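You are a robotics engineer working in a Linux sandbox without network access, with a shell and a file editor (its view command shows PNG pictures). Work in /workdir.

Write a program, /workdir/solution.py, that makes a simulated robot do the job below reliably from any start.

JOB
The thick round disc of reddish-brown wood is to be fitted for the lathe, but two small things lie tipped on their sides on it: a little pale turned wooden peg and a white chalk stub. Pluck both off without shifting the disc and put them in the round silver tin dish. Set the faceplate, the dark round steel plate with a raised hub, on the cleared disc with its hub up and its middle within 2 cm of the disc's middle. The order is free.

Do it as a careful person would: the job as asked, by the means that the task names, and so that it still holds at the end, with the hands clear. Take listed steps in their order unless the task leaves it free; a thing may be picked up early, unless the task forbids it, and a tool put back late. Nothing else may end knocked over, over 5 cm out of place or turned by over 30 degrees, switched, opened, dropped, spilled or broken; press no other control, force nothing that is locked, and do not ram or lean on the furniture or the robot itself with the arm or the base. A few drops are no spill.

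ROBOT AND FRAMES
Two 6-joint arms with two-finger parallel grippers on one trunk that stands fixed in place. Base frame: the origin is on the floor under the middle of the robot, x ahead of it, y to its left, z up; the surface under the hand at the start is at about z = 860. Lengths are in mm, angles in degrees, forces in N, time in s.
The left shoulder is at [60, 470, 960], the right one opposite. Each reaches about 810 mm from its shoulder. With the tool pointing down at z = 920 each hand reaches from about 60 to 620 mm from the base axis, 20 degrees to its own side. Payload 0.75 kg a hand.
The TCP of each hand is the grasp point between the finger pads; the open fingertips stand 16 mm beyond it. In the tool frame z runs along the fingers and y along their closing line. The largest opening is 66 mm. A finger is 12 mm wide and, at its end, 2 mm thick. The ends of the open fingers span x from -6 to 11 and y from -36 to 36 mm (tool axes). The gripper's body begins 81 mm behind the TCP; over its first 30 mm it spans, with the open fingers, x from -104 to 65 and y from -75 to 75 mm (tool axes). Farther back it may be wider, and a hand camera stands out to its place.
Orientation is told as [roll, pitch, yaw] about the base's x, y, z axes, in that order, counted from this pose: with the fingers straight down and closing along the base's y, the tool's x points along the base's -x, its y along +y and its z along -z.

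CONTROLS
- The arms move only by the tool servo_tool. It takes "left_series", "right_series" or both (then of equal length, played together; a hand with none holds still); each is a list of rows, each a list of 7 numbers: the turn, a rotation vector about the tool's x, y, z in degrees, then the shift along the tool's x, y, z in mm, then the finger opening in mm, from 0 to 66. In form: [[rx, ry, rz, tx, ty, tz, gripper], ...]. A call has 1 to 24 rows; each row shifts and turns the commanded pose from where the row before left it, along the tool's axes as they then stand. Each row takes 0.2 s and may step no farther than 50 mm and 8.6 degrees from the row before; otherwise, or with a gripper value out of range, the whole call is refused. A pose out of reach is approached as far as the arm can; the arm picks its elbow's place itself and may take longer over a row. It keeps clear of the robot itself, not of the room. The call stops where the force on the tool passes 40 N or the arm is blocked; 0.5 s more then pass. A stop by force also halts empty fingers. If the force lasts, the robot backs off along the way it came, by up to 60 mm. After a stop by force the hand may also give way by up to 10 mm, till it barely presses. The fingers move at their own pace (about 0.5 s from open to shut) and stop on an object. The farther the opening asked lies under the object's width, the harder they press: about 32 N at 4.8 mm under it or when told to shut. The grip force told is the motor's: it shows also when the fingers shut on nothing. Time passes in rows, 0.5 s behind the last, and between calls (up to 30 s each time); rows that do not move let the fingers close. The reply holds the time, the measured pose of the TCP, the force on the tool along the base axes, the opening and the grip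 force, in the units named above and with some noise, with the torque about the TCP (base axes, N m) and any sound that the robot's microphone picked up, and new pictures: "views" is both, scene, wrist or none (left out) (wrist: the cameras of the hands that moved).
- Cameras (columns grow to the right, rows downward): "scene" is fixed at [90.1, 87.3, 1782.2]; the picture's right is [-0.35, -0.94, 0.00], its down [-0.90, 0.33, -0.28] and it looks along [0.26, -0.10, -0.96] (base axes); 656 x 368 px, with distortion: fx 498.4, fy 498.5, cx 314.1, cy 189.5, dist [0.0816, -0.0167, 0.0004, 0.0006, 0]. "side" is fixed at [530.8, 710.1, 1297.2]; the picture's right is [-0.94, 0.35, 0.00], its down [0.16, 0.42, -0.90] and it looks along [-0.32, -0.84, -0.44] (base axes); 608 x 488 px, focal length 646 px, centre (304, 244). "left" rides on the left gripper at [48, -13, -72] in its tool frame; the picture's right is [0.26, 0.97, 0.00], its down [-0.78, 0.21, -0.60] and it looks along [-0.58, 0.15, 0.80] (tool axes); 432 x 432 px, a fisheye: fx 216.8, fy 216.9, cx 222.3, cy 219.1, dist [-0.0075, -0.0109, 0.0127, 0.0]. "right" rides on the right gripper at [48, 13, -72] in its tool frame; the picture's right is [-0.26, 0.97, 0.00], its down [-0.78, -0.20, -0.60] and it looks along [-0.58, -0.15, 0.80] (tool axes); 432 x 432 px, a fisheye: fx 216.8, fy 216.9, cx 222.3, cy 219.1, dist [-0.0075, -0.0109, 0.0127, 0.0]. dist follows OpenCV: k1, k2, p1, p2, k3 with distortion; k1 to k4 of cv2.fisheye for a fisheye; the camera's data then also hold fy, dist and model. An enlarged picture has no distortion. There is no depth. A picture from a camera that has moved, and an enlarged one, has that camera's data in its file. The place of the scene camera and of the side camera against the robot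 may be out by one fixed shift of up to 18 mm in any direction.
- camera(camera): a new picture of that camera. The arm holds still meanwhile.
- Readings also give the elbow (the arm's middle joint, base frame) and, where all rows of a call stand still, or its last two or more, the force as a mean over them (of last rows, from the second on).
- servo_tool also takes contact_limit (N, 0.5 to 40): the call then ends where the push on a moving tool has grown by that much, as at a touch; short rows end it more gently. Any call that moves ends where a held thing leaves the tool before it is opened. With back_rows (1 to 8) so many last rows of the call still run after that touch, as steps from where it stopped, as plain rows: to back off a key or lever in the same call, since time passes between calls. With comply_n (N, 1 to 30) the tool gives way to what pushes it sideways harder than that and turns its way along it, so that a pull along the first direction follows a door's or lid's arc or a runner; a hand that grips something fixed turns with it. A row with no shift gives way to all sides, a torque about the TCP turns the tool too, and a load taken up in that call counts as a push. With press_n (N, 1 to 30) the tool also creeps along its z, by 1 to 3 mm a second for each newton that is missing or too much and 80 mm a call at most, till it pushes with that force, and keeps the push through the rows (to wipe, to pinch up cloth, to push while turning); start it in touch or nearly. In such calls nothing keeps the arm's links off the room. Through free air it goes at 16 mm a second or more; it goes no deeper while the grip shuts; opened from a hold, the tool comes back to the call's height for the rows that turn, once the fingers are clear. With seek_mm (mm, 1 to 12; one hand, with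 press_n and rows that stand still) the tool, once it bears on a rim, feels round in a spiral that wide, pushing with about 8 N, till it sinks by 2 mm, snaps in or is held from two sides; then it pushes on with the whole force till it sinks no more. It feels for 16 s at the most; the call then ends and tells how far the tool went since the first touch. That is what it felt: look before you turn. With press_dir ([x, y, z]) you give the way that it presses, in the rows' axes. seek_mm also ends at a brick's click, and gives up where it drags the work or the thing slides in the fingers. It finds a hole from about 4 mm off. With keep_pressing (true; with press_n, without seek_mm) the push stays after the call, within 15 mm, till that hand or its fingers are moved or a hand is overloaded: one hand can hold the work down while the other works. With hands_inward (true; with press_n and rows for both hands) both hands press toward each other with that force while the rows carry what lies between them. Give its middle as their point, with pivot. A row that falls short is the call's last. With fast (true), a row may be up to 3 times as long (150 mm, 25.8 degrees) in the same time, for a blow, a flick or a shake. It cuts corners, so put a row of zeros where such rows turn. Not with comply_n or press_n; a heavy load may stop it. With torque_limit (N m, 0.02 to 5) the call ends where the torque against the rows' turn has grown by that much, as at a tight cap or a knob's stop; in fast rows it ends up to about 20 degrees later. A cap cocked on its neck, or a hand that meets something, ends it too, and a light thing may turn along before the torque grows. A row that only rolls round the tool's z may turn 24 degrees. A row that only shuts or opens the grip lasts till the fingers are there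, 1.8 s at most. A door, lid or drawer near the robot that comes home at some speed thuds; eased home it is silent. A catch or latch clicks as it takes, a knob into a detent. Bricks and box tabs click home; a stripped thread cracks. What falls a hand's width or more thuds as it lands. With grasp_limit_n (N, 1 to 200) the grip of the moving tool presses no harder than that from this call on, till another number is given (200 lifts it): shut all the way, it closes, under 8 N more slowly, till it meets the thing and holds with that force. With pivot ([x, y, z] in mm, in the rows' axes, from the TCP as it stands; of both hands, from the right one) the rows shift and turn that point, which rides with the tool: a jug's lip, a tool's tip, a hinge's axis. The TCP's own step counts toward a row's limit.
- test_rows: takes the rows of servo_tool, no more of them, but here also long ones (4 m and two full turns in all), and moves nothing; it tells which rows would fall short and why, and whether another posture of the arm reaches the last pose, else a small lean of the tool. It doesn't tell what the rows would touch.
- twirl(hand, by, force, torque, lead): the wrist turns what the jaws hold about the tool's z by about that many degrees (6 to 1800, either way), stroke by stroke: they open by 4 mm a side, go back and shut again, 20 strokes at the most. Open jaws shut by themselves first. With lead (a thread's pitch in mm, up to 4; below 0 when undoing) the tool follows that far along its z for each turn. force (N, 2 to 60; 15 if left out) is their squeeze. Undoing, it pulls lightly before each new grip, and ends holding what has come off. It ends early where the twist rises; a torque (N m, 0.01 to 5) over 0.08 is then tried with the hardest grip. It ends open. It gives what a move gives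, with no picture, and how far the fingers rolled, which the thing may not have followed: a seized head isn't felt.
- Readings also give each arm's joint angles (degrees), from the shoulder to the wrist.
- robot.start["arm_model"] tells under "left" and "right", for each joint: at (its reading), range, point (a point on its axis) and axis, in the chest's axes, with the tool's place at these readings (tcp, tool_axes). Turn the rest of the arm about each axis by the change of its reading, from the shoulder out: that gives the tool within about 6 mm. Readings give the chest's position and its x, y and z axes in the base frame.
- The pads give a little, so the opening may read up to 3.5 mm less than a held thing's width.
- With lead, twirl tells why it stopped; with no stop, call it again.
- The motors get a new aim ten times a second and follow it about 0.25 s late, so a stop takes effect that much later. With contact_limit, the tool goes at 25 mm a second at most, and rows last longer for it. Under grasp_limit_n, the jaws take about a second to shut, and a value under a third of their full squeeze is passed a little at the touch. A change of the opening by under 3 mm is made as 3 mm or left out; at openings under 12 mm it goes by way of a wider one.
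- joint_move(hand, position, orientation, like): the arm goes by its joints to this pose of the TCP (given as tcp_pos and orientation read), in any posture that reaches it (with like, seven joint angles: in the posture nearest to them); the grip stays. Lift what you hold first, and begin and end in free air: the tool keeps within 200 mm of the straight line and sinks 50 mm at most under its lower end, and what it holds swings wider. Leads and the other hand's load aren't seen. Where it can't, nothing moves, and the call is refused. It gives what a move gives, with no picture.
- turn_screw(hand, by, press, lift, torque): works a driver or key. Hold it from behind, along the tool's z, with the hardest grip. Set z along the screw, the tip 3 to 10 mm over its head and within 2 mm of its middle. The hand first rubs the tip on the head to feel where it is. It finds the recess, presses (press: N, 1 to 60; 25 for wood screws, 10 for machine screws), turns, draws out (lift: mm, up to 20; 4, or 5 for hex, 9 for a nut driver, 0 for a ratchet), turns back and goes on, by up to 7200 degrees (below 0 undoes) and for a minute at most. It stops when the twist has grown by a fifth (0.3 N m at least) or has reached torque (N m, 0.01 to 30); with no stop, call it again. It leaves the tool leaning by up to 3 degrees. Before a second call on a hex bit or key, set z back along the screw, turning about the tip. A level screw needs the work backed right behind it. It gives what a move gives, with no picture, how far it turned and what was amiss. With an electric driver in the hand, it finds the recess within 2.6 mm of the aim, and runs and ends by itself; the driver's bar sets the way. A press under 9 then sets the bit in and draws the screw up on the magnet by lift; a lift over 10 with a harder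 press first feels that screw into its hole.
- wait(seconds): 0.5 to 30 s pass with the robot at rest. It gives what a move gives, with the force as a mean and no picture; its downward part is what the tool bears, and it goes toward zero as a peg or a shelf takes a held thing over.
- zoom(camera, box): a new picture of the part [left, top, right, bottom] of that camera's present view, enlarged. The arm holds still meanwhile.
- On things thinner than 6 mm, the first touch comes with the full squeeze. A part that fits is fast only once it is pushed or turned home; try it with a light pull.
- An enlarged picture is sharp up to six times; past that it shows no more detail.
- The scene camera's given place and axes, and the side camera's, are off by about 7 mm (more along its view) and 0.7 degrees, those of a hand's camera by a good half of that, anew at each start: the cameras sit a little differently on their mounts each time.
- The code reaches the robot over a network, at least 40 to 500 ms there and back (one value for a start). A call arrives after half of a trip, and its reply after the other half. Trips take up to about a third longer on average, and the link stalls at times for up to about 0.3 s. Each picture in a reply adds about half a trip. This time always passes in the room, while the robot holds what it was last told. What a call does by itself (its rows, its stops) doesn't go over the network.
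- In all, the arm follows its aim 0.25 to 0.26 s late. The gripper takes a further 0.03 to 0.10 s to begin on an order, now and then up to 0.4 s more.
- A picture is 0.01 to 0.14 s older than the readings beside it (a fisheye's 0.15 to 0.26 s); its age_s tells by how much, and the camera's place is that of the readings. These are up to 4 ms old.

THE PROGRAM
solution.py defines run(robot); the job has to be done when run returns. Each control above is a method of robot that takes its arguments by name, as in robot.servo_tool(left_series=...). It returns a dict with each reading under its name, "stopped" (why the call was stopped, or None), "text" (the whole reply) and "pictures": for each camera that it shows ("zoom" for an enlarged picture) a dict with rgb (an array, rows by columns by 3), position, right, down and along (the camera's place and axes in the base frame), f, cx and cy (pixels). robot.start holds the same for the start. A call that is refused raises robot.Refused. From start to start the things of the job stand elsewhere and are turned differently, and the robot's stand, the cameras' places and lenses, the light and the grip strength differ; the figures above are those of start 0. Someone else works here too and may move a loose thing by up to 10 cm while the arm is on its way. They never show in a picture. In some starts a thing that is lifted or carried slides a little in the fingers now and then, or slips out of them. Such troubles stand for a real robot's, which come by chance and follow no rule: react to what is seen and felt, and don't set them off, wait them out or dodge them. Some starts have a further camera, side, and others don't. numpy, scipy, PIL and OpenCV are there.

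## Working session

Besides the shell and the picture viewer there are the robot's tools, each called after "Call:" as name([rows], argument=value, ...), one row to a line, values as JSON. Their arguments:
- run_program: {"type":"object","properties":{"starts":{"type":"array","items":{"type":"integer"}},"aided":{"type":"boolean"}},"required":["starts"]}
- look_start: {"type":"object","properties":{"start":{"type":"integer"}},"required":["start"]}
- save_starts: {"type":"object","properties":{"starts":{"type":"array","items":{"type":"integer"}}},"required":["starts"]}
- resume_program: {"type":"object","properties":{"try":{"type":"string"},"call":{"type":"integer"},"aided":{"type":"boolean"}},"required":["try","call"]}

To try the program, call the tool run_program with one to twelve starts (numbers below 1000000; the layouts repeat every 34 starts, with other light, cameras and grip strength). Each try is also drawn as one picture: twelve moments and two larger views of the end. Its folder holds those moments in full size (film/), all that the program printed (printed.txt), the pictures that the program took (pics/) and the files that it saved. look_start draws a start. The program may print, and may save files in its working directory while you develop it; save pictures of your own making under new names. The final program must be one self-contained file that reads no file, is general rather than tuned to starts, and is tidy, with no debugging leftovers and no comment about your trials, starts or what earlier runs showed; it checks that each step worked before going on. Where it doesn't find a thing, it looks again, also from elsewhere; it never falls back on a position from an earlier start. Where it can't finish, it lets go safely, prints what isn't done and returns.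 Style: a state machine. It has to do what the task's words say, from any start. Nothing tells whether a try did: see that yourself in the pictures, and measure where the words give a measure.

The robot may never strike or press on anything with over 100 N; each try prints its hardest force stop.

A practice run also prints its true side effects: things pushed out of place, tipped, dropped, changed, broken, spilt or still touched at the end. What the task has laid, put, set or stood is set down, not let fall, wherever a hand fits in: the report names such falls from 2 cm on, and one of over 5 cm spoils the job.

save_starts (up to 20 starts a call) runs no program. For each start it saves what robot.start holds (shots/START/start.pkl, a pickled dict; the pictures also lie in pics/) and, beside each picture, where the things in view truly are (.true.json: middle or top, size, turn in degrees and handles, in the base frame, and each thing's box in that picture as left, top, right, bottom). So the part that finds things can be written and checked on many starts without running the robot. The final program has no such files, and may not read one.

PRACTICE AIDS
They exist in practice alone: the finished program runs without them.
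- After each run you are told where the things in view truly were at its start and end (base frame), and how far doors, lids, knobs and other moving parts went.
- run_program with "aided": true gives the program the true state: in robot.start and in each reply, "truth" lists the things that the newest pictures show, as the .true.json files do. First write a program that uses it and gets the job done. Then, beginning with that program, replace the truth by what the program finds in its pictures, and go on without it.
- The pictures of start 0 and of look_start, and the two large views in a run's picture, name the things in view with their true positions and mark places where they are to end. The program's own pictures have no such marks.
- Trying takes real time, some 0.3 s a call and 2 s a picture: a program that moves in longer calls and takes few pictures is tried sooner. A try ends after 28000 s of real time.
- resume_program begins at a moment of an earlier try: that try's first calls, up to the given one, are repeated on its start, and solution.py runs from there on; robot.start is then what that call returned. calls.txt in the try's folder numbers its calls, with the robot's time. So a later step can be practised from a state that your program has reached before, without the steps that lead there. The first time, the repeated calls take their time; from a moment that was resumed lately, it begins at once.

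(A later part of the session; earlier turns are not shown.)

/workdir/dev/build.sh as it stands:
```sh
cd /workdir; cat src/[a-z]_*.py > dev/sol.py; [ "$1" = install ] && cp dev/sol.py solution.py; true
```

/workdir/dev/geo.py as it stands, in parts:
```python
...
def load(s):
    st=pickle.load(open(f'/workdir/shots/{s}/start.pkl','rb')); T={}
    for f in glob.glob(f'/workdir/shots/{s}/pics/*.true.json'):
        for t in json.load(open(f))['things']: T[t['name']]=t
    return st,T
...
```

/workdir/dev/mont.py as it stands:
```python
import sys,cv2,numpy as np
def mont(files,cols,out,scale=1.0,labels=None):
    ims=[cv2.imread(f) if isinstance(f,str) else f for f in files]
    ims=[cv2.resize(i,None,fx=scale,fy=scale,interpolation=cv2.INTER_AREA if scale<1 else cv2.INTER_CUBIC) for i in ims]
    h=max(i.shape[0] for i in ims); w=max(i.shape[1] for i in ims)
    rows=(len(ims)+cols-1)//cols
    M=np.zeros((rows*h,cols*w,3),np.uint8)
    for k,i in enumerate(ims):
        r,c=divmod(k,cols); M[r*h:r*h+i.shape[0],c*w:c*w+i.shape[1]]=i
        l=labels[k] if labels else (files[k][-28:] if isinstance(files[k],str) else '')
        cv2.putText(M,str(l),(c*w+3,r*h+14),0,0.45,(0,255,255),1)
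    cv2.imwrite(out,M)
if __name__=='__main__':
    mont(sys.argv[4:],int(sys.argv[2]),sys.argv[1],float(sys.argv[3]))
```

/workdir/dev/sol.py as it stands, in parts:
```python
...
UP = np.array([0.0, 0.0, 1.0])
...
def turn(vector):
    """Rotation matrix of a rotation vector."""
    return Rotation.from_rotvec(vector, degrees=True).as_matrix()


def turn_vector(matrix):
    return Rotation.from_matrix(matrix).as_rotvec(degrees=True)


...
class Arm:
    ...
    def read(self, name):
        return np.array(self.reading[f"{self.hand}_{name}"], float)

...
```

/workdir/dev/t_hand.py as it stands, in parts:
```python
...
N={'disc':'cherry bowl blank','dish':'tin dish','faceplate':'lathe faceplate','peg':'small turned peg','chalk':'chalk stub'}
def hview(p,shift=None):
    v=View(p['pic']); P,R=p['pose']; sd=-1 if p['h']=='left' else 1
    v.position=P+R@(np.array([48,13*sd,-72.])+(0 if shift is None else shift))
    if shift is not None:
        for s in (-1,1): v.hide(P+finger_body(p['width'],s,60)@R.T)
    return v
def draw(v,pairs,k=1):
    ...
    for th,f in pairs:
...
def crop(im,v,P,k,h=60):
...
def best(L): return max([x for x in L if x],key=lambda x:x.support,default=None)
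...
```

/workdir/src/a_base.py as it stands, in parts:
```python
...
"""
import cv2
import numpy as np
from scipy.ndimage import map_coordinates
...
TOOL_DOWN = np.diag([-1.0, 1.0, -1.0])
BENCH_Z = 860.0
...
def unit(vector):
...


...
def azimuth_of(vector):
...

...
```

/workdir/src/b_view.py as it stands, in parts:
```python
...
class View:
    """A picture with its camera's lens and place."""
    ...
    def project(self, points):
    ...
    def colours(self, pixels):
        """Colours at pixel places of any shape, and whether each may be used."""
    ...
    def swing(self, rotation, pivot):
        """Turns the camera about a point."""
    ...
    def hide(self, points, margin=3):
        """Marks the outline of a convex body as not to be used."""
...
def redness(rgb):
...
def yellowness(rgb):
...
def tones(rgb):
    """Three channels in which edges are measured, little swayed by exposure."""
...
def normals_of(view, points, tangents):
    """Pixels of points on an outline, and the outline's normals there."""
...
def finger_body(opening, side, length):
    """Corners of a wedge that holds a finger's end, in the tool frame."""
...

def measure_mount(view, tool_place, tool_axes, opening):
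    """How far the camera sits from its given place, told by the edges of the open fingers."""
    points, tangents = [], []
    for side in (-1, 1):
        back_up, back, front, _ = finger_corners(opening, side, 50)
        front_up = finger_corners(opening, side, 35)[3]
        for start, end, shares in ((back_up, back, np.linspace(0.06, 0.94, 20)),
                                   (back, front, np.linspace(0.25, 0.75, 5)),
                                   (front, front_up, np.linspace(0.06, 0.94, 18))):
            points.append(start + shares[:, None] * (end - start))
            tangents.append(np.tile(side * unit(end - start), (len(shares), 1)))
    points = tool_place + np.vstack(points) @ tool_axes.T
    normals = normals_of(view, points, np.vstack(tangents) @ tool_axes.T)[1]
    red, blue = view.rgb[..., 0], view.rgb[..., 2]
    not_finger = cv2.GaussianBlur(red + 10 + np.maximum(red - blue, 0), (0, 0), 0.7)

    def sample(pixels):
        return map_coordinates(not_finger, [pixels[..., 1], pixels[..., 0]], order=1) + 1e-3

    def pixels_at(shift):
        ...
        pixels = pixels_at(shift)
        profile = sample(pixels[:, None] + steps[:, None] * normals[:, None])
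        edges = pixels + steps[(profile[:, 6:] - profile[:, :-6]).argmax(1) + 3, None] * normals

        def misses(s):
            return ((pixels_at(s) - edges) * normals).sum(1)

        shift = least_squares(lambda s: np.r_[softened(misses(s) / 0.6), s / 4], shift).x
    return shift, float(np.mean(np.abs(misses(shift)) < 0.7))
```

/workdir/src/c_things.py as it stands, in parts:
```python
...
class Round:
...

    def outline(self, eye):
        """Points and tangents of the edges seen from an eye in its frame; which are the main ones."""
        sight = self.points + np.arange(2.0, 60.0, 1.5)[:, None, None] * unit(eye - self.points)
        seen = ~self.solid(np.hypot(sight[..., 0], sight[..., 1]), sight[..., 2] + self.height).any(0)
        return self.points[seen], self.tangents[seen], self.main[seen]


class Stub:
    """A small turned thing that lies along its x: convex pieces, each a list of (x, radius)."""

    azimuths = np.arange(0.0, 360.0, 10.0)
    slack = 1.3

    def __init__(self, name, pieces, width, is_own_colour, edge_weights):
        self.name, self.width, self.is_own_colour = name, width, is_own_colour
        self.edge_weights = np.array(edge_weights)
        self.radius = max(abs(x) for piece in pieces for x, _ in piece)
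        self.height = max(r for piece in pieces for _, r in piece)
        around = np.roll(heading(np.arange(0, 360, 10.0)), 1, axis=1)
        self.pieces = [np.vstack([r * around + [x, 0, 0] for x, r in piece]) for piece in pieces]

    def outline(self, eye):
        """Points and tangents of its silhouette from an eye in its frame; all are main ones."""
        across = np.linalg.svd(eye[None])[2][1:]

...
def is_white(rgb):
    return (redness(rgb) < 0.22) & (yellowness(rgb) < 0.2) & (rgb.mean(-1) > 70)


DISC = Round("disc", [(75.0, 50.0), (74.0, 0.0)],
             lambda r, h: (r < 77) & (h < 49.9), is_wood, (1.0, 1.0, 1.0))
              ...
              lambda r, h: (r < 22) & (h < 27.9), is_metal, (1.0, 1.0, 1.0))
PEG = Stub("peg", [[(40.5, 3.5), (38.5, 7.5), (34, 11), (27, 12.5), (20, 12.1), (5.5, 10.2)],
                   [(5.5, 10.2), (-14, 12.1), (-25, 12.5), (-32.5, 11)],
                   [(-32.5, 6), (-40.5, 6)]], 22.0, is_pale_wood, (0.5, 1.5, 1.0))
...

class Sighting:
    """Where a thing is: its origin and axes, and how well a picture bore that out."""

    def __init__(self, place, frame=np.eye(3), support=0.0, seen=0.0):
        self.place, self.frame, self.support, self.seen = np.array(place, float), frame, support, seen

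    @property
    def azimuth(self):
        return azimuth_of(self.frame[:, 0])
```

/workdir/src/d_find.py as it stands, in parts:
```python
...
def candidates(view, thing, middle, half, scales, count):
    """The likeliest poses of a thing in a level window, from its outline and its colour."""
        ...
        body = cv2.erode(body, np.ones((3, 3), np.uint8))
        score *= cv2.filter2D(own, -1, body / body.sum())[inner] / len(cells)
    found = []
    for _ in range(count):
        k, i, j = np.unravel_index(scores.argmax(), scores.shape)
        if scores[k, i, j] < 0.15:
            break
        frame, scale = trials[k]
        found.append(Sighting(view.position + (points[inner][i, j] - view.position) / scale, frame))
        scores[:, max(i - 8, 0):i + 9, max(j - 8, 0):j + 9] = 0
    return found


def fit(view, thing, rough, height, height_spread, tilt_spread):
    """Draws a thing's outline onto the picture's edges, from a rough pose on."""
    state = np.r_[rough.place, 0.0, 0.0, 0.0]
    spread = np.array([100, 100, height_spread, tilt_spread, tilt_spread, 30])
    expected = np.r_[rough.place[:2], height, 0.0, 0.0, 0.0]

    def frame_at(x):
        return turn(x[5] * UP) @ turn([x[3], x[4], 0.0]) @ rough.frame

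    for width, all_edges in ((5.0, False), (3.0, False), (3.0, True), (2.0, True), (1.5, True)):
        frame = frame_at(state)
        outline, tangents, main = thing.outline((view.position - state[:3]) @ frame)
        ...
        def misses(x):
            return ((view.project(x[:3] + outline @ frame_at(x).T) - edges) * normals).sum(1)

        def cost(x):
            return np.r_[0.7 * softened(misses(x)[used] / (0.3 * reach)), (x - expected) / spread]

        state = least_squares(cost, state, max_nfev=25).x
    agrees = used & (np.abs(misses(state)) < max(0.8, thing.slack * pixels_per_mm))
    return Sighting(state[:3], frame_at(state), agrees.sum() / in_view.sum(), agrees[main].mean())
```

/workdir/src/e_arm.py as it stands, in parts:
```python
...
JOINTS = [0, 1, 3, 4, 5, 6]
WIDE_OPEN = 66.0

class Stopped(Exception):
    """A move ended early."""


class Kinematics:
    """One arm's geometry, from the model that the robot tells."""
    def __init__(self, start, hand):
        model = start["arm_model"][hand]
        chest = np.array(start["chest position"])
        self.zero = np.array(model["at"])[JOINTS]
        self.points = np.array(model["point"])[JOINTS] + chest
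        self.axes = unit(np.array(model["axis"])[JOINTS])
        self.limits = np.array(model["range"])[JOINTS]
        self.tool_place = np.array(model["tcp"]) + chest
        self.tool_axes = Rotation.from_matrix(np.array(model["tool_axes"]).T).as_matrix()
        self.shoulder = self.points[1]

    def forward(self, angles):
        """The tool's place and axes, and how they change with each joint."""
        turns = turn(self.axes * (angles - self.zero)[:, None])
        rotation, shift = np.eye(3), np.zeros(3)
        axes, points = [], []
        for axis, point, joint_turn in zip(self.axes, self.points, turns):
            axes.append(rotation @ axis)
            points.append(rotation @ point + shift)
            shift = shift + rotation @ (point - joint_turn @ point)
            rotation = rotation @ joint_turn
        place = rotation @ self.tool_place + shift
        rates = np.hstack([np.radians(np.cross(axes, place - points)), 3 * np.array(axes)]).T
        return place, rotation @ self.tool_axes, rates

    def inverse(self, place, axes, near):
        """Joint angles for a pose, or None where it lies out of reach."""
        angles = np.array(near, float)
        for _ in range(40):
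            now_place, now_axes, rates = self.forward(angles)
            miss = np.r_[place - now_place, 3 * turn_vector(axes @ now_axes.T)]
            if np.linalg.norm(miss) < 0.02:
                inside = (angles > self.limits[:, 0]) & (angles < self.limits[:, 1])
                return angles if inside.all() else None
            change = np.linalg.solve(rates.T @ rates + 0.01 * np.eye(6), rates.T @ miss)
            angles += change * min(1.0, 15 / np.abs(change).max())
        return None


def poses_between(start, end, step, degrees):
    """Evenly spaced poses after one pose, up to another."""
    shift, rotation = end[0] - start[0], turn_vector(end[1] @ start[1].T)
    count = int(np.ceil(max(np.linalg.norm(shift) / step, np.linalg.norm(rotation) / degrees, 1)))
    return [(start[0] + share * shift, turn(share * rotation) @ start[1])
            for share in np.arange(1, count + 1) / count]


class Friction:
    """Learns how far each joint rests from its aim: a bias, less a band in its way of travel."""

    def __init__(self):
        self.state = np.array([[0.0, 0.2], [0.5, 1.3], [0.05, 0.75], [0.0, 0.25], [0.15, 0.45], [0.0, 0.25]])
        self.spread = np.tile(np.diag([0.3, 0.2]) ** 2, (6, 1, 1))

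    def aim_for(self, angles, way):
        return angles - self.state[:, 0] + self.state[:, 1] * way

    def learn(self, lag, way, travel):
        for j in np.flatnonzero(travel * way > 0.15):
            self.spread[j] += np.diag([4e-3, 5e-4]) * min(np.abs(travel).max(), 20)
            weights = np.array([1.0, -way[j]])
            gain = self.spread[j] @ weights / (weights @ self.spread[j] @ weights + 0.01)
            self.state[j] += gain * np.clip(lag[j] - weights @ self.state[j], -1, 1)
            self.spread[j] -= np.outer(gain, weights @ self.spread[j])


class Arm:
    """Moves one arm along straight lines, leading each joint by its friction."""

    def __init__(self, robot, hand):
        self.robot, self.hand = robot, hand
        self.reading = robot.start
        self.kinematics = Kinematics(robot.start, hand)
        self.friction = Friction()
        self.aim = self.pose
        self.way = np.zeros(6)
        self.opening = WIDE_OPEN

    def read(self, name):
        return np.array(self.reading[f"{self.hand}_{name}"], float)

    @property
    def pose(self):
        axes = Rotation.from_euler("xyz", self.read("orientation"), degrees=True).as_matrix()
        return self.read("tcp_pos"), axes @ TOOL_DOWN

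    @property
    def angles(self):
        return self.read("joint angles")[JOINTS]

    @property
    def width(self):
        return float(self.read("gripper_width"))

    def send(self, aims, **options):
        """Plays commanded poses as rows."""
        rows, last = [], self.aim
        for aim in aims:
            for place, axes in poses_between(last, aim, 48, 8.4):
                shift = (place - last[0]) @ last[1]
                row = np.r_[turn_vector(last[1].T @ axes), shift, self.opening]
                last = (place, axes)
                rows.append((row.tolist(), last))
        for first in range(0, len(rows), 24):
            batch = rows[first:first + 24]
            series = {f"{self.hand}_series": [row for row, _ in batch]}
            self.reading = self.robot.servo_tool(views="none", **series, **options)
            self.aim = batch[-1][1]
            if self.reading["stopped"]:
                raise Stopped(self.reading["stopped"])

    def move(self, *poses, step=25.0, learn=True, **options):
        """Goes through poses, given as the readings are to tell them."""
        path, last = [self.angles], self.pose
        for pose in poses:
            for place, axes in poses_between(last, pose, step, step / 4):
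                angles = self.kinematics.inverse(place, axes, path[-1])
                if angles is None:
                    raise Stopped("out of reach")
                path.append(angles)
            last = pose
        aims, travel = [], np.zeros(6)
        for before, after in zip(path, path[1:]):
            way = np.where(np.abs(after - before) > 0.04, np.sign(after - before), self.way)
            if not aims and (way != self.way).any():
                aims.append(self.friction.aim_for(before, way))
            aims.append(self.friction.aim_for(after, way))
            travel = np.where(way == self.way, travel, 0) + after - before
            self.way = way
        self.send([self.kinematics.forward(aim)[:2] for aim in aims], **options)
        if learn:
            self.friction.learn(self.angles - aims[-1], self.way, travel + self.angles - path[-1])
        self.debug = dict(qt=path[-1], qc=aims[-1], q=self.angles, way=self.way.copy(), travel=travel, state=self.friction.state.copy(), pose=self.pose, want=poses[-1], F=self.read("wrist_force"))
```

View /workdir/dev/m.png

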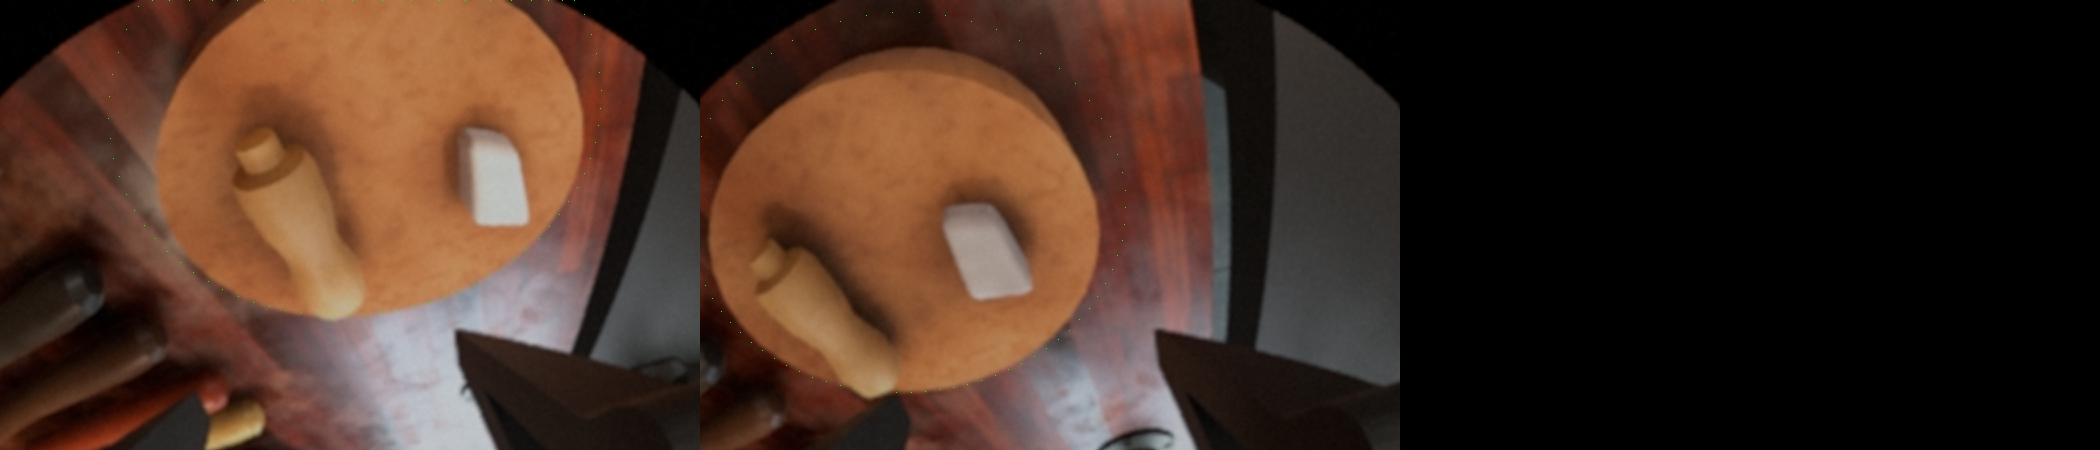

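```bash
cd /workdir; python3 - <<'EOF'
p='/workdir/src/d_find.py'; s=open(p).read()
s=s.replace("spread = np.array([100, 100, height_spread, tilt_spread, tilt_spread, 30])","spread = np.r_[100, 100, height_spread, thing.turn_spreads(tilt_spread)]")
s=s.replace("return turn(x[5] * UP) @ turn([x[3], x[4], 0.0]) @ rough.frame","return rough.frame @ turn(x[3:])")
open(p,'w').write(s)
p='/workdir/src/c_things.py'; s=open(p).read()
s=s.replace('''    def outline(self, eye):
        """Points and tangents of the edges''','''    def turn_spreads(self, tilt):
        return tilt, tilt, 0.01

    def outline(self, eye):
        """Points and tangents of the edges''')
s=s.replace('''    def outline(self, eye):
        """Points and tangents of its sil''','''    def turn_spreads(self, tilt):
        return 0.01, tilt, 30.0

    def outline(self, eye):
        """Points and tangents of its sil''')
open(p,'w').write(s)
EOF
sh dev/build.sh; cd dev; cat > t_shape.py <<'EOF'
from t_hand import *
from scipy.optimize import minimize
V=[]
for s in (3,6,25,32):
    L=pickle.load(open(glob.glob(f'../runs/007_start{s}/**/log.pkl',recursive=True)[0],'rb')); T=geo.load(s)[1]
    M={h:np.median([measure_mount(hview(p),*p['pose'],p['width'])[0] for p in L['pics'] if p['h']==h and p['tag']!='scene' and p['width']>60],0) for h in ('left','right')}
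    for p in L['pics']:
        if not any(k in p['tag'] for k in ('peg','chalk','disc')): continue
        v=hview(p,M[p['h']]); t=np.array([*T[N['disc']]['centre'][:2],910])
        f=best(fit(v,DISC,q,t[2],12,4) for q in candidates(v,DISC,t,60,np.arange(.85,1.16,.03),2))
        lv=turn(np.degrees(np.cross(f.frame[:,2],UP))); P=p['pose'][0]; v.swing(lv,P); c=P+lv@(f.place-P)
        v.position=v.position-c
        g=best(fit(v,PEG,Sighting([30,-1,12.5],turn(90*UP)),12.5,.5,.5) for _ in [0])
        v.swing(turn((90-g.azimuth)*UP),np.zeros(3))
        print(s,p['tag'],round(f.support,2),round(f.seen,2),turn_vector(lv),c-t,round(g.azimuth))
        V.append(v)
pickle.dump(V,open('views_disc.pkl','wb'))
def score(th,place,frame):
    tot=0
    for v in V:
        o,tg,_=th.outline((v.position-place)@frame); px,n=normals_of(v,place+o@frame.T,tg@frame.T)
        a=tones(v.colours(px+1.2*n)[0]); b=tones(v.colours(px-1.2*n)[0])
        tot+=np.minimum(np.linalg.norm((a-b)*th.edge_weights,axis=1),.35).mean()
    return tot/len(V)
def peg(x): return Stub('peg',[[(40.5,x[0]),(38.5,x[1]),(34,x[2]),(27,x[3]),(18,x[4]),(x[5],x[6])],[(x[5],x[6]),(-10,x[7]),(-22,x[8]),(x[9],x[10])],[(x[9],x[11]),(-40.5,x[11])]],22,is_pale_wood,(.5,1.5,1))
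x0=np.array([3.5,7.5,11,12.5,12,5.5,10.2,11.8,12.5,-32.5,11,6,30,-1,12.5])
r=minimize(lambda x:-score(peg(x),x[12:],turn(90*UP)),x0,method='Powell',bounds=[(a-4,a+4) for a in x0],options=dict(maxfev=700,xtol=.1)); print(r.x,r.fun,score(peg(x0),x0[12:],turn(90*UP)))
def ch(x): return Stub('c',[[(x[0],x[1]),(-x[0],x[2])]],20,is_white,(.5,1.2,1.2))
x0=np.array([16.5,10.5,8.5,-35,1,10,90])
r=minimize(lambda x:-score(ch(x),x[3:6],turn(x[6]*UP)),x0,method='Powell',bounds=[(a-4,a+4) for a in x0],options=dict(maxfev=400,xtol=.1)); print(r.x,r.fun,score(ch(x0),x0[3:6],turn(90*UP)))
EOF
time python3 t_shape.py
```

```text
3 small turned peg 110 0.93 0.74 [3.8 3.1 0. ] [ -2.7  -0.7 -12.3] 92
3 small turned peg 55 0.6 0.43 [1.5 0.2 0. ] [  5.7 -12.9 -11.5] 96
3 chalk stub 55 0.94 0.93 [3.9 3.6 0. ] [ -0.3   1.5 -10.3] 92
3 disc 110 0.98 0.86 [ 1.7 -4.5  0. ] [ 2.   8.2 -1.5] 91
3 disc 60 1.0 0.85 [ 1.6 -4.3  0. ] [ 3.2  8.5 -1.2] 93
6 small turned peg 110 0.99 0.99 [-2.8 -3.9  0. ] [ 1.3 -0.3  3.1] 85
6 small turned peg 55 0.98 0.82 [-2.3 -4.1  0. ] [1.9 0.4 3.4] 84
6 chalk stub 55 0.95 0.88 [-1.8 -3.8  0. ] [ 0.9 -5.2  2.2] 84
6 disc 110 0.94 0.94 [ 2.9 -1.6  0. ] [-3.5  0.3  6.2] 89
6 disc 60 0.96 0.93 [ 3.  -1.5  0. ] [-2.9  0.7  5.7] 90
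25 small turned peg 110 0.92 0.82 [-0.6 -3.8  0. ] [ 2.6 -1.5 -0. ] 87
25 small turned peg 55 0.93 0.74 [ 0.  -3.8  0. ] [ 2.1 -0.7 -0.2] 86
25 chalk stub 55 0.94 0.92 [ 0.1 -3.1  0. ] [ 1.8 -5.2 -1.2] 85
25 disc 110 0.96 0.96 [ 1.3 -0.5  0. ] [ 0.  -0.9  1. ] 91
25 disc 60 0.97 0.94 [ 1.3 -0.2  0. ] [-0.7 -0.7  0.7] 92
32 small turned peg 110 1.0 0.81 [4.3 1.8 0. ] [ -1.5  -8.8 -13.1] 93
32 small turned peg 55 0.97 0.79 [5.2 1.9 0. ] [ -1.9  -5.2 -11.4] 94
32 chalk stub 55 0.94 0.9 [5.1 2.1 0. ] [  3.4  -3.6 -10.9] 93
32 disc 110 0.95 0.88 [-2.8 -2.2  0. ] [ 6.   9.5 -4.2] 91
32 disc 60 0.95 0.88 [-2.8 -2.1  0. ] [ 5.1  8.5 -4. ] 91
[  6.9   9.6  12.   10.4  12.2   8.1   9.8   9.7  12.8 -29.8  11.1   5.7  30.2  -0.1  12. ] -0.22525742586996853 0.18558727289285765
[ 13.3  11.7   9.2 -34.5   0.5   8.4  92.6] -0.27273244688680925 0.20900451360920408
real	0m18.326s
user	0m17.993s
sys	0m0.500s
```

```bash
cd /workdir; python3 - <<'EOF'
p='/workdir/src/c_things.py'; s=open(p).read()
a=s.index('PEG = Stub'); b=s.index('class Sighting')
s=s[:a]+'''PEG = Stub("peg", [[(40.5, 6.5), (38.5, 9.5), (34, 11.8), (27, 12.5), (18, 11.8), (6, 9.9)],
                   [(6, 9.9), (-10, 11.3), (-22, 12.5), (-30.5, 11.8)],
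                   [(-30.5, 5.8), (-40.5, 5.8)]], 22.0, is_pale_wood, (0.5, 1.5, 1.0))
CHALK = Stub("chalk", [[(14.0, 11.0), (-14.0, 9.0)]], 20.0, is_white, (0.5, 1.2, 1.2))


'''+s[b:]
s=s.replace("self.height = max(r for piece in pieces for _, r in piece)","self.height = float(np.mean([max(r for _, r in piece) for piece in pieces[:2]]))")
open(p,'w').write(s)
EOF
sh dev/build.sh; cd dev; cat > t_dbg.py <<'EOF'
from t_hand import *
V=pickle.load(open('views_disc.pkl','rb')); ims=[]
for i,v in enumerate(V):
    o=''
    for th,h in ((PEG,12.3),(CHALK,9)):
        m=np.array([0,0,h]); C=candidates(v,th,m,70,[1.0],3)
        G=[fit(v,th,Sighting(q.place,q.frame@turn(a*UP)),h,.5,.5) for q in C[:1] for a in (0,180)]+[fit(v,th,q,h,.5,.5) for q in C[1:]]
        o+=' | '+' '.join(f"{g.support:.2f}{np.round(g.place[:2]).astype(int)}{g.azimuth:.0f}" for g in G if g)
        g=best(G)
        if i in (2,4,5,7,12,15,17,19): ims.append(crop(draw(v,[(th,g)],3),v,g.place,3,45))
    print(i,o)
mont(ims[::2]+ims[1::2],8,'m.png',.9,labels=['']*99)
EOF
python3 t_dbg.py
```

```text
0  | 0.96[30  1]90 0.89[30  6]-90 0.57[31 19]-90 0.49[-54 -29]-86 | 0.88[-35   1]98 0.67[-35   3]-76 0.44[ 76 -35]62
1  | 0.82[25 16]-92 0.86[25 10]88 0.45[26 33]-93 0.44[23  5]-99 | 0.94[-38   9]94 0.87[-38  11]-78 0.35[-63  67]80
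2  | 0.59[31 18]-91 0.48[32 18]87 0.89[30  1]90 0.54[34 48]-98 | 0.88[-35  -1]90 0.65[-35   2]-82 0.29[-34  71]34 0.33[-55  57]46
3  | 0.97[30  0]90 0.59[33  0]-83 0.46[32 16]85 0.43[-63  -4]109 | 0.84[-35   1]92 0.61[-35   1]-81 0.69[ 35 -14]-90
4  | 0.89[30  0]90 0.64[33  0]-83 0.41[34 11]-81 0.48[ 34 -10]97 | 0.76[-35   2]91 0.63[-35   4]-80 0.73[ 36 -20]-88
5  | 0.91[31  1]90 0.83[31  4]-90 0.71[30 13]-89 0.35[-33 -53]-47 | 0.81[-35   1]100 0.65[-36   3]-75 0.44[-39  25]-78 0.71[-36  71]34
6  | 0.98[30  0]90 0.90[30  5]-90 0.60[30 18]-90 0.55[-55  -6]-71 | 0.77[-35   1]100 0.77[-37   6]-75 0.52[-39  19]-74 0.52[12 78]-1
7  | 0.75[30 12]-91 0.63[30 15]89 0.93[30  1]90 0.52[30 43]90 | 0.90[-35   0]90 0.65[-34   1]-100 0.49[-30  74]-166 0.52[-35  14]-85
8  | 0.98[30  0]90 0.67[30  1]-89 0.79[29  7]-90 0.38[-57  18]80 | 0.80[-35   1]92 0.65[-35   3]-80 0.82[ 34 -19]-93
9  | 0.96[30  0]90 0.61[32  0]-83 0.43[30 18]-90 0.36[-57  12]-86 | 0.76[-35   2]93 0.61[-35   4]-80
10  | 0.96[30  1]90 0.90[30  6]-90 0.57[31 20]-90 0.96[30  1]90 | 0.88[-34   0]97 0.65[-35   3]-77 0.42[ 74 -39]63
11  | 0.90[30  6]-90 0.85[30  0]90 0.46[29 23]-90 0.53[30 -6]-100 | 0.87[-35   0]100 0.67[-36   3]-73 0.53[60 58]94
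12  | 0.70[30 16]-90 0.55[31 17]89 0.95[30  0]90 0.52[32 47]86 | 0.88[-35   0]90 0.65[-35   2]-81 0.33[-37  70]31
13  | 0.98[30  0]90 0.64[31  0]-85 0.41[-57   6]92 0.33[-55 -16]118 | 0.82[-35   1]91 0.61[-35   2]-81 0.80[34 25]92 0.71[ 34 -19]-91
14  | 0.41[-57  10]89 0.37[-57  12]-88 0.90[30  0]90 0.26[-47 -19]121 | 0.76[-35   2]92 0.65[-35   4]-80 0.76[36 25]90 0.67[ 35 -25]88
15  | 0.90[31  1]90 0.90[31  5]-90 0.76[31 14]-89 0.44[-55 -27]-86 | 0.92[-35   2]95 0.75[-35   4]-79 0.38[-37  21]-80
16  | 0.94[31  1]90 0.94[31  6]-90 0.60[31 18]-90 0.95[31  1]90 | 0.83[-35   1]98 0.70[-36   4]-75 0.41[-19  76]21 0.33[-51  61]-148
17  | 0.72[30 12]-90 0.61[30 15]90 0.91[30  1]90 0.51[32 44]84 | 0.81[-34  -1]88 0.61[-36   2]-82 0.41[-44  68]34 0.44[-36  11]-87
18  | 0.96[30  0]90 0.61[31  0]-86 0.39[-57   5]91 0.34[-48 -21]121 | 0.80[-35   1]92 0.61[-35   3]-79 0.76[34 25]90 0.76[ 34 -20]90
19  | 0.97[30  0]90 0.66[30  0]-89 0.49[30 13]-91 0.42[-57  11]90 | 0.73[-35   2]93 0.65[-35   4]-81 0.76[36 25]92 0.65[ 36 -17]-88
```

View /workdir/dev/m.png

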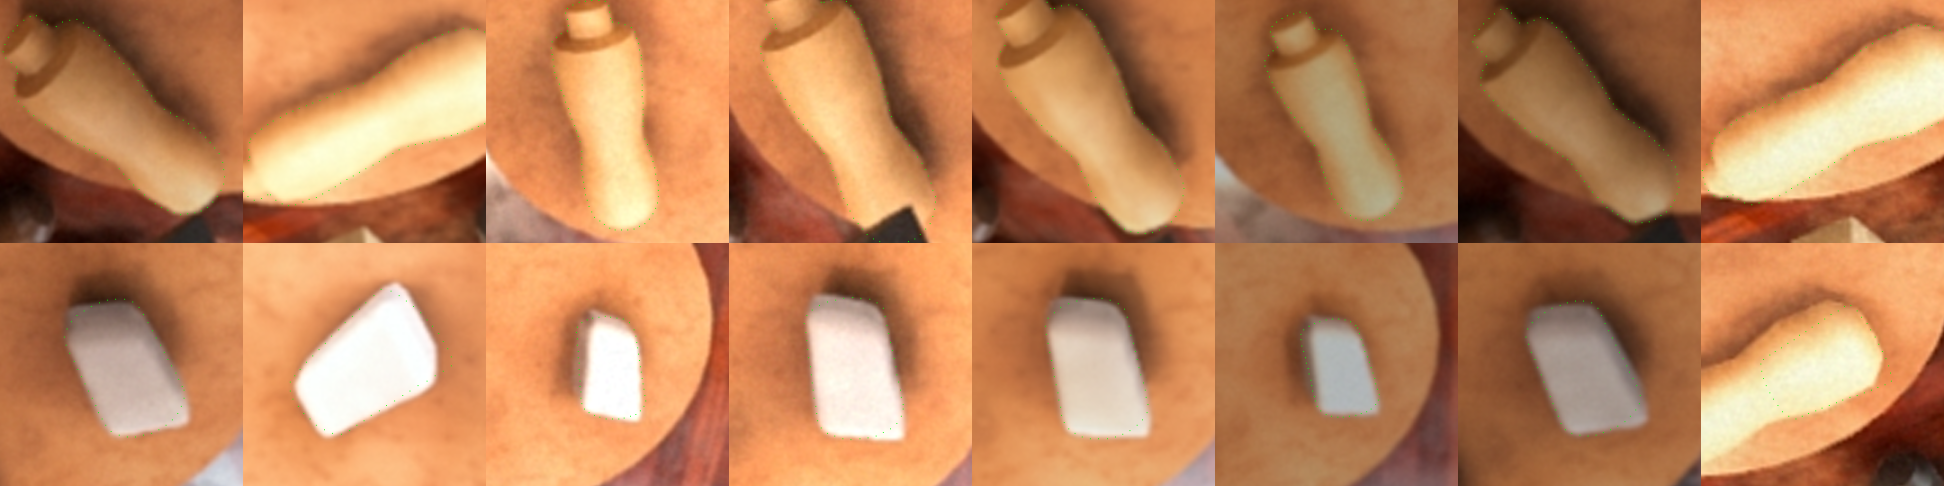

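```bash
cd /workdir; python3 - <<'EOF'
p='/workdir/src/c_things.py'; s=open(p).read()
s=s.replace('''    return (redness(rgb) < 0.22) & (yellowness(rgb) < 0.2) & (rgb.mean(-1) > 70)''','''    glaring = rgb[..., 1] > 245
    return (redness(rgb) < 0.22) & (yellowness(rgb) < np.where(glaring, 0.1, 0.2)) & (rgb.mean(-1) > 60)''')
s=s.replace("    azimuths = np.arange(0.0, 360.0, 10.0)\n    slack = 1.3\n","    azimuths = np.arange(0.0, 360.0, 10.0)\n")
s=s.replace('''    def __init__(self, name, pieces, width, is_own_colour, edge_weights):
        self.name, self.width, self.is_own_colour = name, width, is_own_colour
''','''    def __init__(self, name, pieces, slack, is_own_colour, edge_weights):
        self.name, self.slack, self.is_own_colour = name, slack, is_own_colour
''')
s=s.replace("(-40.5, 5.8)]], 22.0,","(-40.5, 5.8)]], 0.9,").replace("(-14.0, 9.0)]], 20.0,","(-14.0, 9.0)]], 1.4,")
s=s.replace('''for piece in pieces]

    def turn_spreads(self, tilt):
        return 0.01''','''for piece in pieces]
        self.points = np.vstack(self.pieces)

    def turn_spreads(self, tilt):
        return 0.01''')
open(p,'w').write(s)

p='/workdir/src/d_find.py'; s=open(p).read()
s=s.replace('''    return Sighting(state[:3], frame_at(state), agrees.sum() / in_view.sum(), agrees[main].mean())
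''','''    inside, usable = view.colours(view.project(state[:3] + 0.7 * outline[main] @ frame_at(state).T))
    purity = (thing.is_own_colour(inside) | ~usable).mean()
    support = agrees.sum() / in_view.sum() * min(1.0, 0.4 + purity)
    return Sighting(state[:3], frame_at(state), support, agrees[main].mean())


def best_of(sightings, least=0.0):
    """The sighting that is best borne out, if any is good enough."""
    good = [s for s in sightings if s and s.support >= least and s.seen >= 0.35]
    return max(good, key=lambda s: s.support + 0.2 * s.seen, default=None)
''')
open(p,'w').write(s)

p='/workdir/src/e_arm.py'; s=open(p).read()
a=s.index('class Friction:')
s=s[:a]+'''class Arm:
    """Moves one arm along straight lines, leading each joint by what its friction holds it back."""

    SAG = np.array([0.0, 1.1, 0.25, 0.0, 0.1, 0.0])
    FRICTION = np.array([0.15, 1.1, 0.45, 0.18, 0.25, 0.12])

    def __init__(self, robot, name):
        self.robot, self.name = robot, name
        self.reading = robot.start
        self.kinematics = Kinematics(robot.start, name)
        self.aim = self.pose
        self.sag = self.SAG.copy()
        self.way = np.zeros(6)
        self.opening = WIDE_OPEN

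    def read(self, what):
        return np.array(self.reading[f"{self.name}_{what}"], float)

    @property
    def pose(self):
        axes = Rotation.from_euler("xyz", self.read("orientation"), degrees=True).as_matrix()
        return Pose(self.read("tcp_pos"), axes @ TOOL_DOWN)

    @property
    def angles(self):
        return self.read("joint angles")[JOINTS]

    @property
    def width(self):
        return float(self.read("gripper_width"))

    def swing_to(self, place):
        """Goes by the joints to a place, fingers down. The commanded pose is then known exactly."""
        self.reading = self.robot.joint_move(hand=self.name, position=list(place), orientation=[0, 0, 0])
        self.aim, self.sag, self.way = Pose(np.array(place), TOOL_DOWN), self.SAG.copy(), np.zeros(6)
        if self.reading["stopped"]:
            self.aim = self.pose
            raise Stopped(self.reading["stopped"])

    def send(self, aims, views="none", **options):
        """Plays commanded poses as rows, and keeps track of the commanded pose."""
        poses = [self.aim]
        for aim in aims:
            poses += poses_between(poses[-1], aim, 48, 8.4)
        for first in range(0, len(poses) - 1, 24):
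            batch = poses[first:first + 25]
            rows = [[*turn_vector(a.frame.T @ b.frame), *(b.place - a.place) @ a.frame, self.opening]
                    for a, b in zip(batch, batch[1:])]
            series = {f"{self.name}_series": np.array(rows).tolist()}
            self.reading = self.robot.servo_tool(views=views, **series, **options)
            self.aim = batch[-1]
            if self.reading["stopped"]:
                row = re.search(r"row (\\d+)", self.reading["stopped"])
                last = min(int(row[1]), len(rows)) if row else len(rows)
                line = unit(batch[last].place - batch[last - 1].place + 1e-9)
                beyond = (batch[last].place - self.pose.place) @ line
                self.aim = Pose(batch[last].place - beyond * line, batch[last].frame)
                raise Stopped(self.reading["stopped"])

    def move(self, poses, step, touch=None):
        """Goes through poses, given as the readings are to tell them; with touch, only up to that push."""
        path, last = [self.angles], self.pose
        for pose in poses:
            for between in poses_between(last, pose, step, max(step / 4, 2.0)):
                path.append(self.kinematics.inverse(between, path[-1]))
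                if path[-1] is None:
                    raise Stopped("out of reach")
            last = pose
        aims = []
        for before, after in zip(path, path[1:]):
            steady = path[-1] - path[0] if touch else after - before
            self.way = np.where(np.abs(steady) > 0.05, np.sign(steady), self.way)
            lead = self.FRICTION * self.way - self.sag
            aims += [self.kinematics.forward(a + lead)[0] for a in ([after] if aims else [before, after])]
        if touch:
            self.send(aims[:1])
            self.send(aims[1:], contact_limit=touch)
        else:
            self.send(aims)
        if self.way[1] > 0 and not touch:
            self.sag += 0.7 * np.clip(self.angles - path[-1], -1.5, 1.5)

    def set_fingers(self, opening, **options):
        self.opening = float(np.clip(opening, 0.0, WIDE_OPEN))
        self.send([self.aim] * 2, **options)


'''
s=s.replace('''class Stopped(Exception):
    """A move ended early."""
''','''class Trouble(Exception):
    """A step did not work."""


class Stopped(Trouble):
    """A move ended early."""
''')
s=s.replace('''        self.shoulder = self.points[1]
''','''        self.shoulder, elbow, wrist = self.points[[1, 2, 4]]
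        self.arm_length = np.linalg.norm(elbow - self.shoulder) + np.linalg.norm(wrist - elbow)
        self.hand_length = np.linalg.norm(self.tool_place - wrist)

    def spare_reach(self, pose):
        """How much farther the arm could stretch at this pose."""
        wrist = pose.place - self.hand_length * pose.frame[:, 2]
        return self.arm_length - np.linalg.norm(wrist - self.shoulder)
''')
s=s.replace('''"""The tool's place and axes, and how they change with each joint."""''','''"""The tool's pose, and how it changes with each joint."""''')
s=s.replace("return place, rotation @ self.tool_axes, rates","return Pose(place, rotation @ self.tool_axes), rates")
s=s.replace("def inverse(self, place, axes, near):","def inverse(self, pose, near):")
s=s.replace('''            now_place, now_axes, rates = self.forward(angles)
            miss = np.r_[place - now_place, 3 * turn_vector(axes @ now_axes.T)]''','''            now, rates = self.forward(angles)
            miss = np.r_[pose.place - now.place, 3 * turn_vector(pose.frame @ now.frame.T)]''')
a=s.index('def poses_between'); b=s.index('class Arm:')
s=s[:a]+'''def poses_between(start, end, step, degrees):
    """Evenly spaced poses after one pose, up to another."""
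    shift, rotation = end.place - start.place, turn_vector(end.frame @ start.frame.T)
    count = int(np.ceil(max(np.linalg.norm(shift) / step, np.linalg.norm(rotation) / degrees, 1)))
    return [Pose(start.place + share * shift, turn(share * rotation) @ start.frame)
            for share in np.arange(1, count + 1) / count]


'''+s[b:]
open(p,'w').write(s)

p='/workdir/src/a_base.py'; s=open(p).read()
s=s.replace('import cv2\n','import re\n\nimport cv2\n')
s=s.rstrip('\n')+'''


class Pose:
    """A place, and a frame whose columns are the axes."""

    def __init__(self, place, frame=np.eye(3)):
        self.place, self.frame = np.array(place, float), frame

    @property
    def azimuth(self):
        return azimuth_of(self.frame[:, 0])

    def carry(self, points):
        """Points given in this pose's own frame, as they lie outside it."""
        return self.place + points @ self.frame.T

    def shifted(self, shift):
        return Pose(self.place + shift, self.frame)

    def then(self, other):
        return Pose(self.carry(other.place), self.frame @ other.frame)

    def inverse(self):
        return Pose(-self.place @ self.frame, self.frame.T)


'''
open(p,'w').write(s)
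p='/workdir/src/c_things.py'; s=open(p).read()
a=s.index('class Sighting')
s=s[:a]+'''class Sighting(Pose):
    """A thing's pose in a picture; the share of its edges in view that agree, and of its whole outline."""

    def __init__(self, place, frame, support, seen):
        super().__init__(place, frame)
        self.support, self.seen = support, seen


'''
open(p,'w').write(s)
p='/workdir/src/d_find.py'; s=open(p).read()
s=s.replace("found.append(Sighting(view.position","found.append(Pose(view.position")
open(p,'w').write(s)
p='/workdir/src/b_view.py'; s=open(p).read()
s=s.replace("def measure_mount(view, tool_place, tool_axes, opening):","def measure_mount(view, tool, opening):")
s=s.replace("points = tool_place + np.vstack(points) @ tool_axes.T","points = tool.carry(np.vstack(points))").replace("tool_axes.T","tool.frame.T")
s=s.replace("    return shift, float(np.mean(np.abs(misses(shift)) < 0.7))","    return shift")
open(p,'w').write(s.rstrip('\n')+'\n\n\n')
EOF
cat > src/f_hand.py <<'EOF'
# ---------------------------------------------------------------- hands

class Hand(Arm):
    """An arm with its camera. Its poses are levelled: the tilt that pictures reveal is taken out."""

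    def __init__(self, robot, name):
        super().__init__(robot, name)
        side = 1.0 if name == "left" else -1.0
        self.mount = np.array([48.0, -13.0 * side, -72.0])
        self.mount_shifts = []
        self.rest = self.kinematics.shoulder + [220.0, 30.0 * side, 120.0]
        self.resting = False
        self.level = np.eye(3)
        self.bench = BENCH_Z
        self.load = None
        self.load_pose = None
        self.present_view()

    @property
    def stance(self):
        return Pose(self.pose.place, self.level @ self.pose.frame)

    def go(self, *poses, step=30.0, touch=None):
        self.resting = False
        self.move([Pose(pose.place, self.level.T @ pose.frame) for pose in poses], step, touch)

    def rise_to(self, z, step=15.0):
        if self.pose.place[2] < z - 3:
            self.go(self.stance.shifted((z - self.pose.place[2]) * UP), step=step)

    def travel(self, pose, height):
        """Goes over to a pose, no lower than a given height until it is above it."""
        self.rise_to(height)
        over = pose.shifted(max(height - pose.place[2], 12.0) * UP)
        self.go(over, pose)

    def park(self):
        if not self.resting:
            self.rise_to(TRAVEL_Z)
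            self.go(Pose(self.rest, self.level @ TOOL_DOWN), step=40.0) if self.way.any() else None
            self.swing_to(self.rest)
            self.resting = True

    def present_view(self):
        """The newest picture, placed by the fingers in it, with fingers and load masked."""
        view, tool = View(self.reading["pictures"][self.name]), self.pose
        view.position = tool.carry(self.mount)
        if self.width > 45 and len(self.mount_shifts) < 7:
            self.mount_shifts.append(measure_mount(view, tool, self.width))
        view.position = tool.carry(self.mount + np.median(self.mount_shifts or [np.zeros(3)], axis=0))
        for side in (-1, 1):
            view.hide(tool.carry(finger_body(self.width, side, 60)))
        view.swing(self.level, tool.place)
        return view

    def look(self):
        self.send([self.aim], views="wrist")
        return self.present_view()

    def level_by(self, view, sighting):
        """Turns the view so that a round thing in it stands level, and tells where that then is."""
        rotation = turn(np.degrees(np.cross(sighting.frame[:, 2], UP)))
        pivot = self.pose.place
        view.swing(rotation, pivot)
        self.level = rotation @ self.level
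        return Pose(pivot + rotation @ (sighting.place - pivot))


EOF
python3 - <<'EOF'
import sys; sys.path.insert(0,'/workdir/dev')
import geo,numpy as np
st,T=geo.load(0); m=st['arm_model']['right']; print(np.array(m['point']),m['tcp'],m['at'])
EOF
```

```text
[[  60.  -470.   -48. ]
 [  60.  -470.     0. ]
 [  60.  -470.     0. ]
 [ 126.2 -390.1  287.7]
 [ 253.  -237.1  310.8]
 [ 316.3 -160.6  322.3]
 [ 315.6 -161.3  217.6]] [315.1, -162.0, 122.6] [50.36, 8.61, 0.0, 74.76, 0.03, 97.18, 50.29]
```

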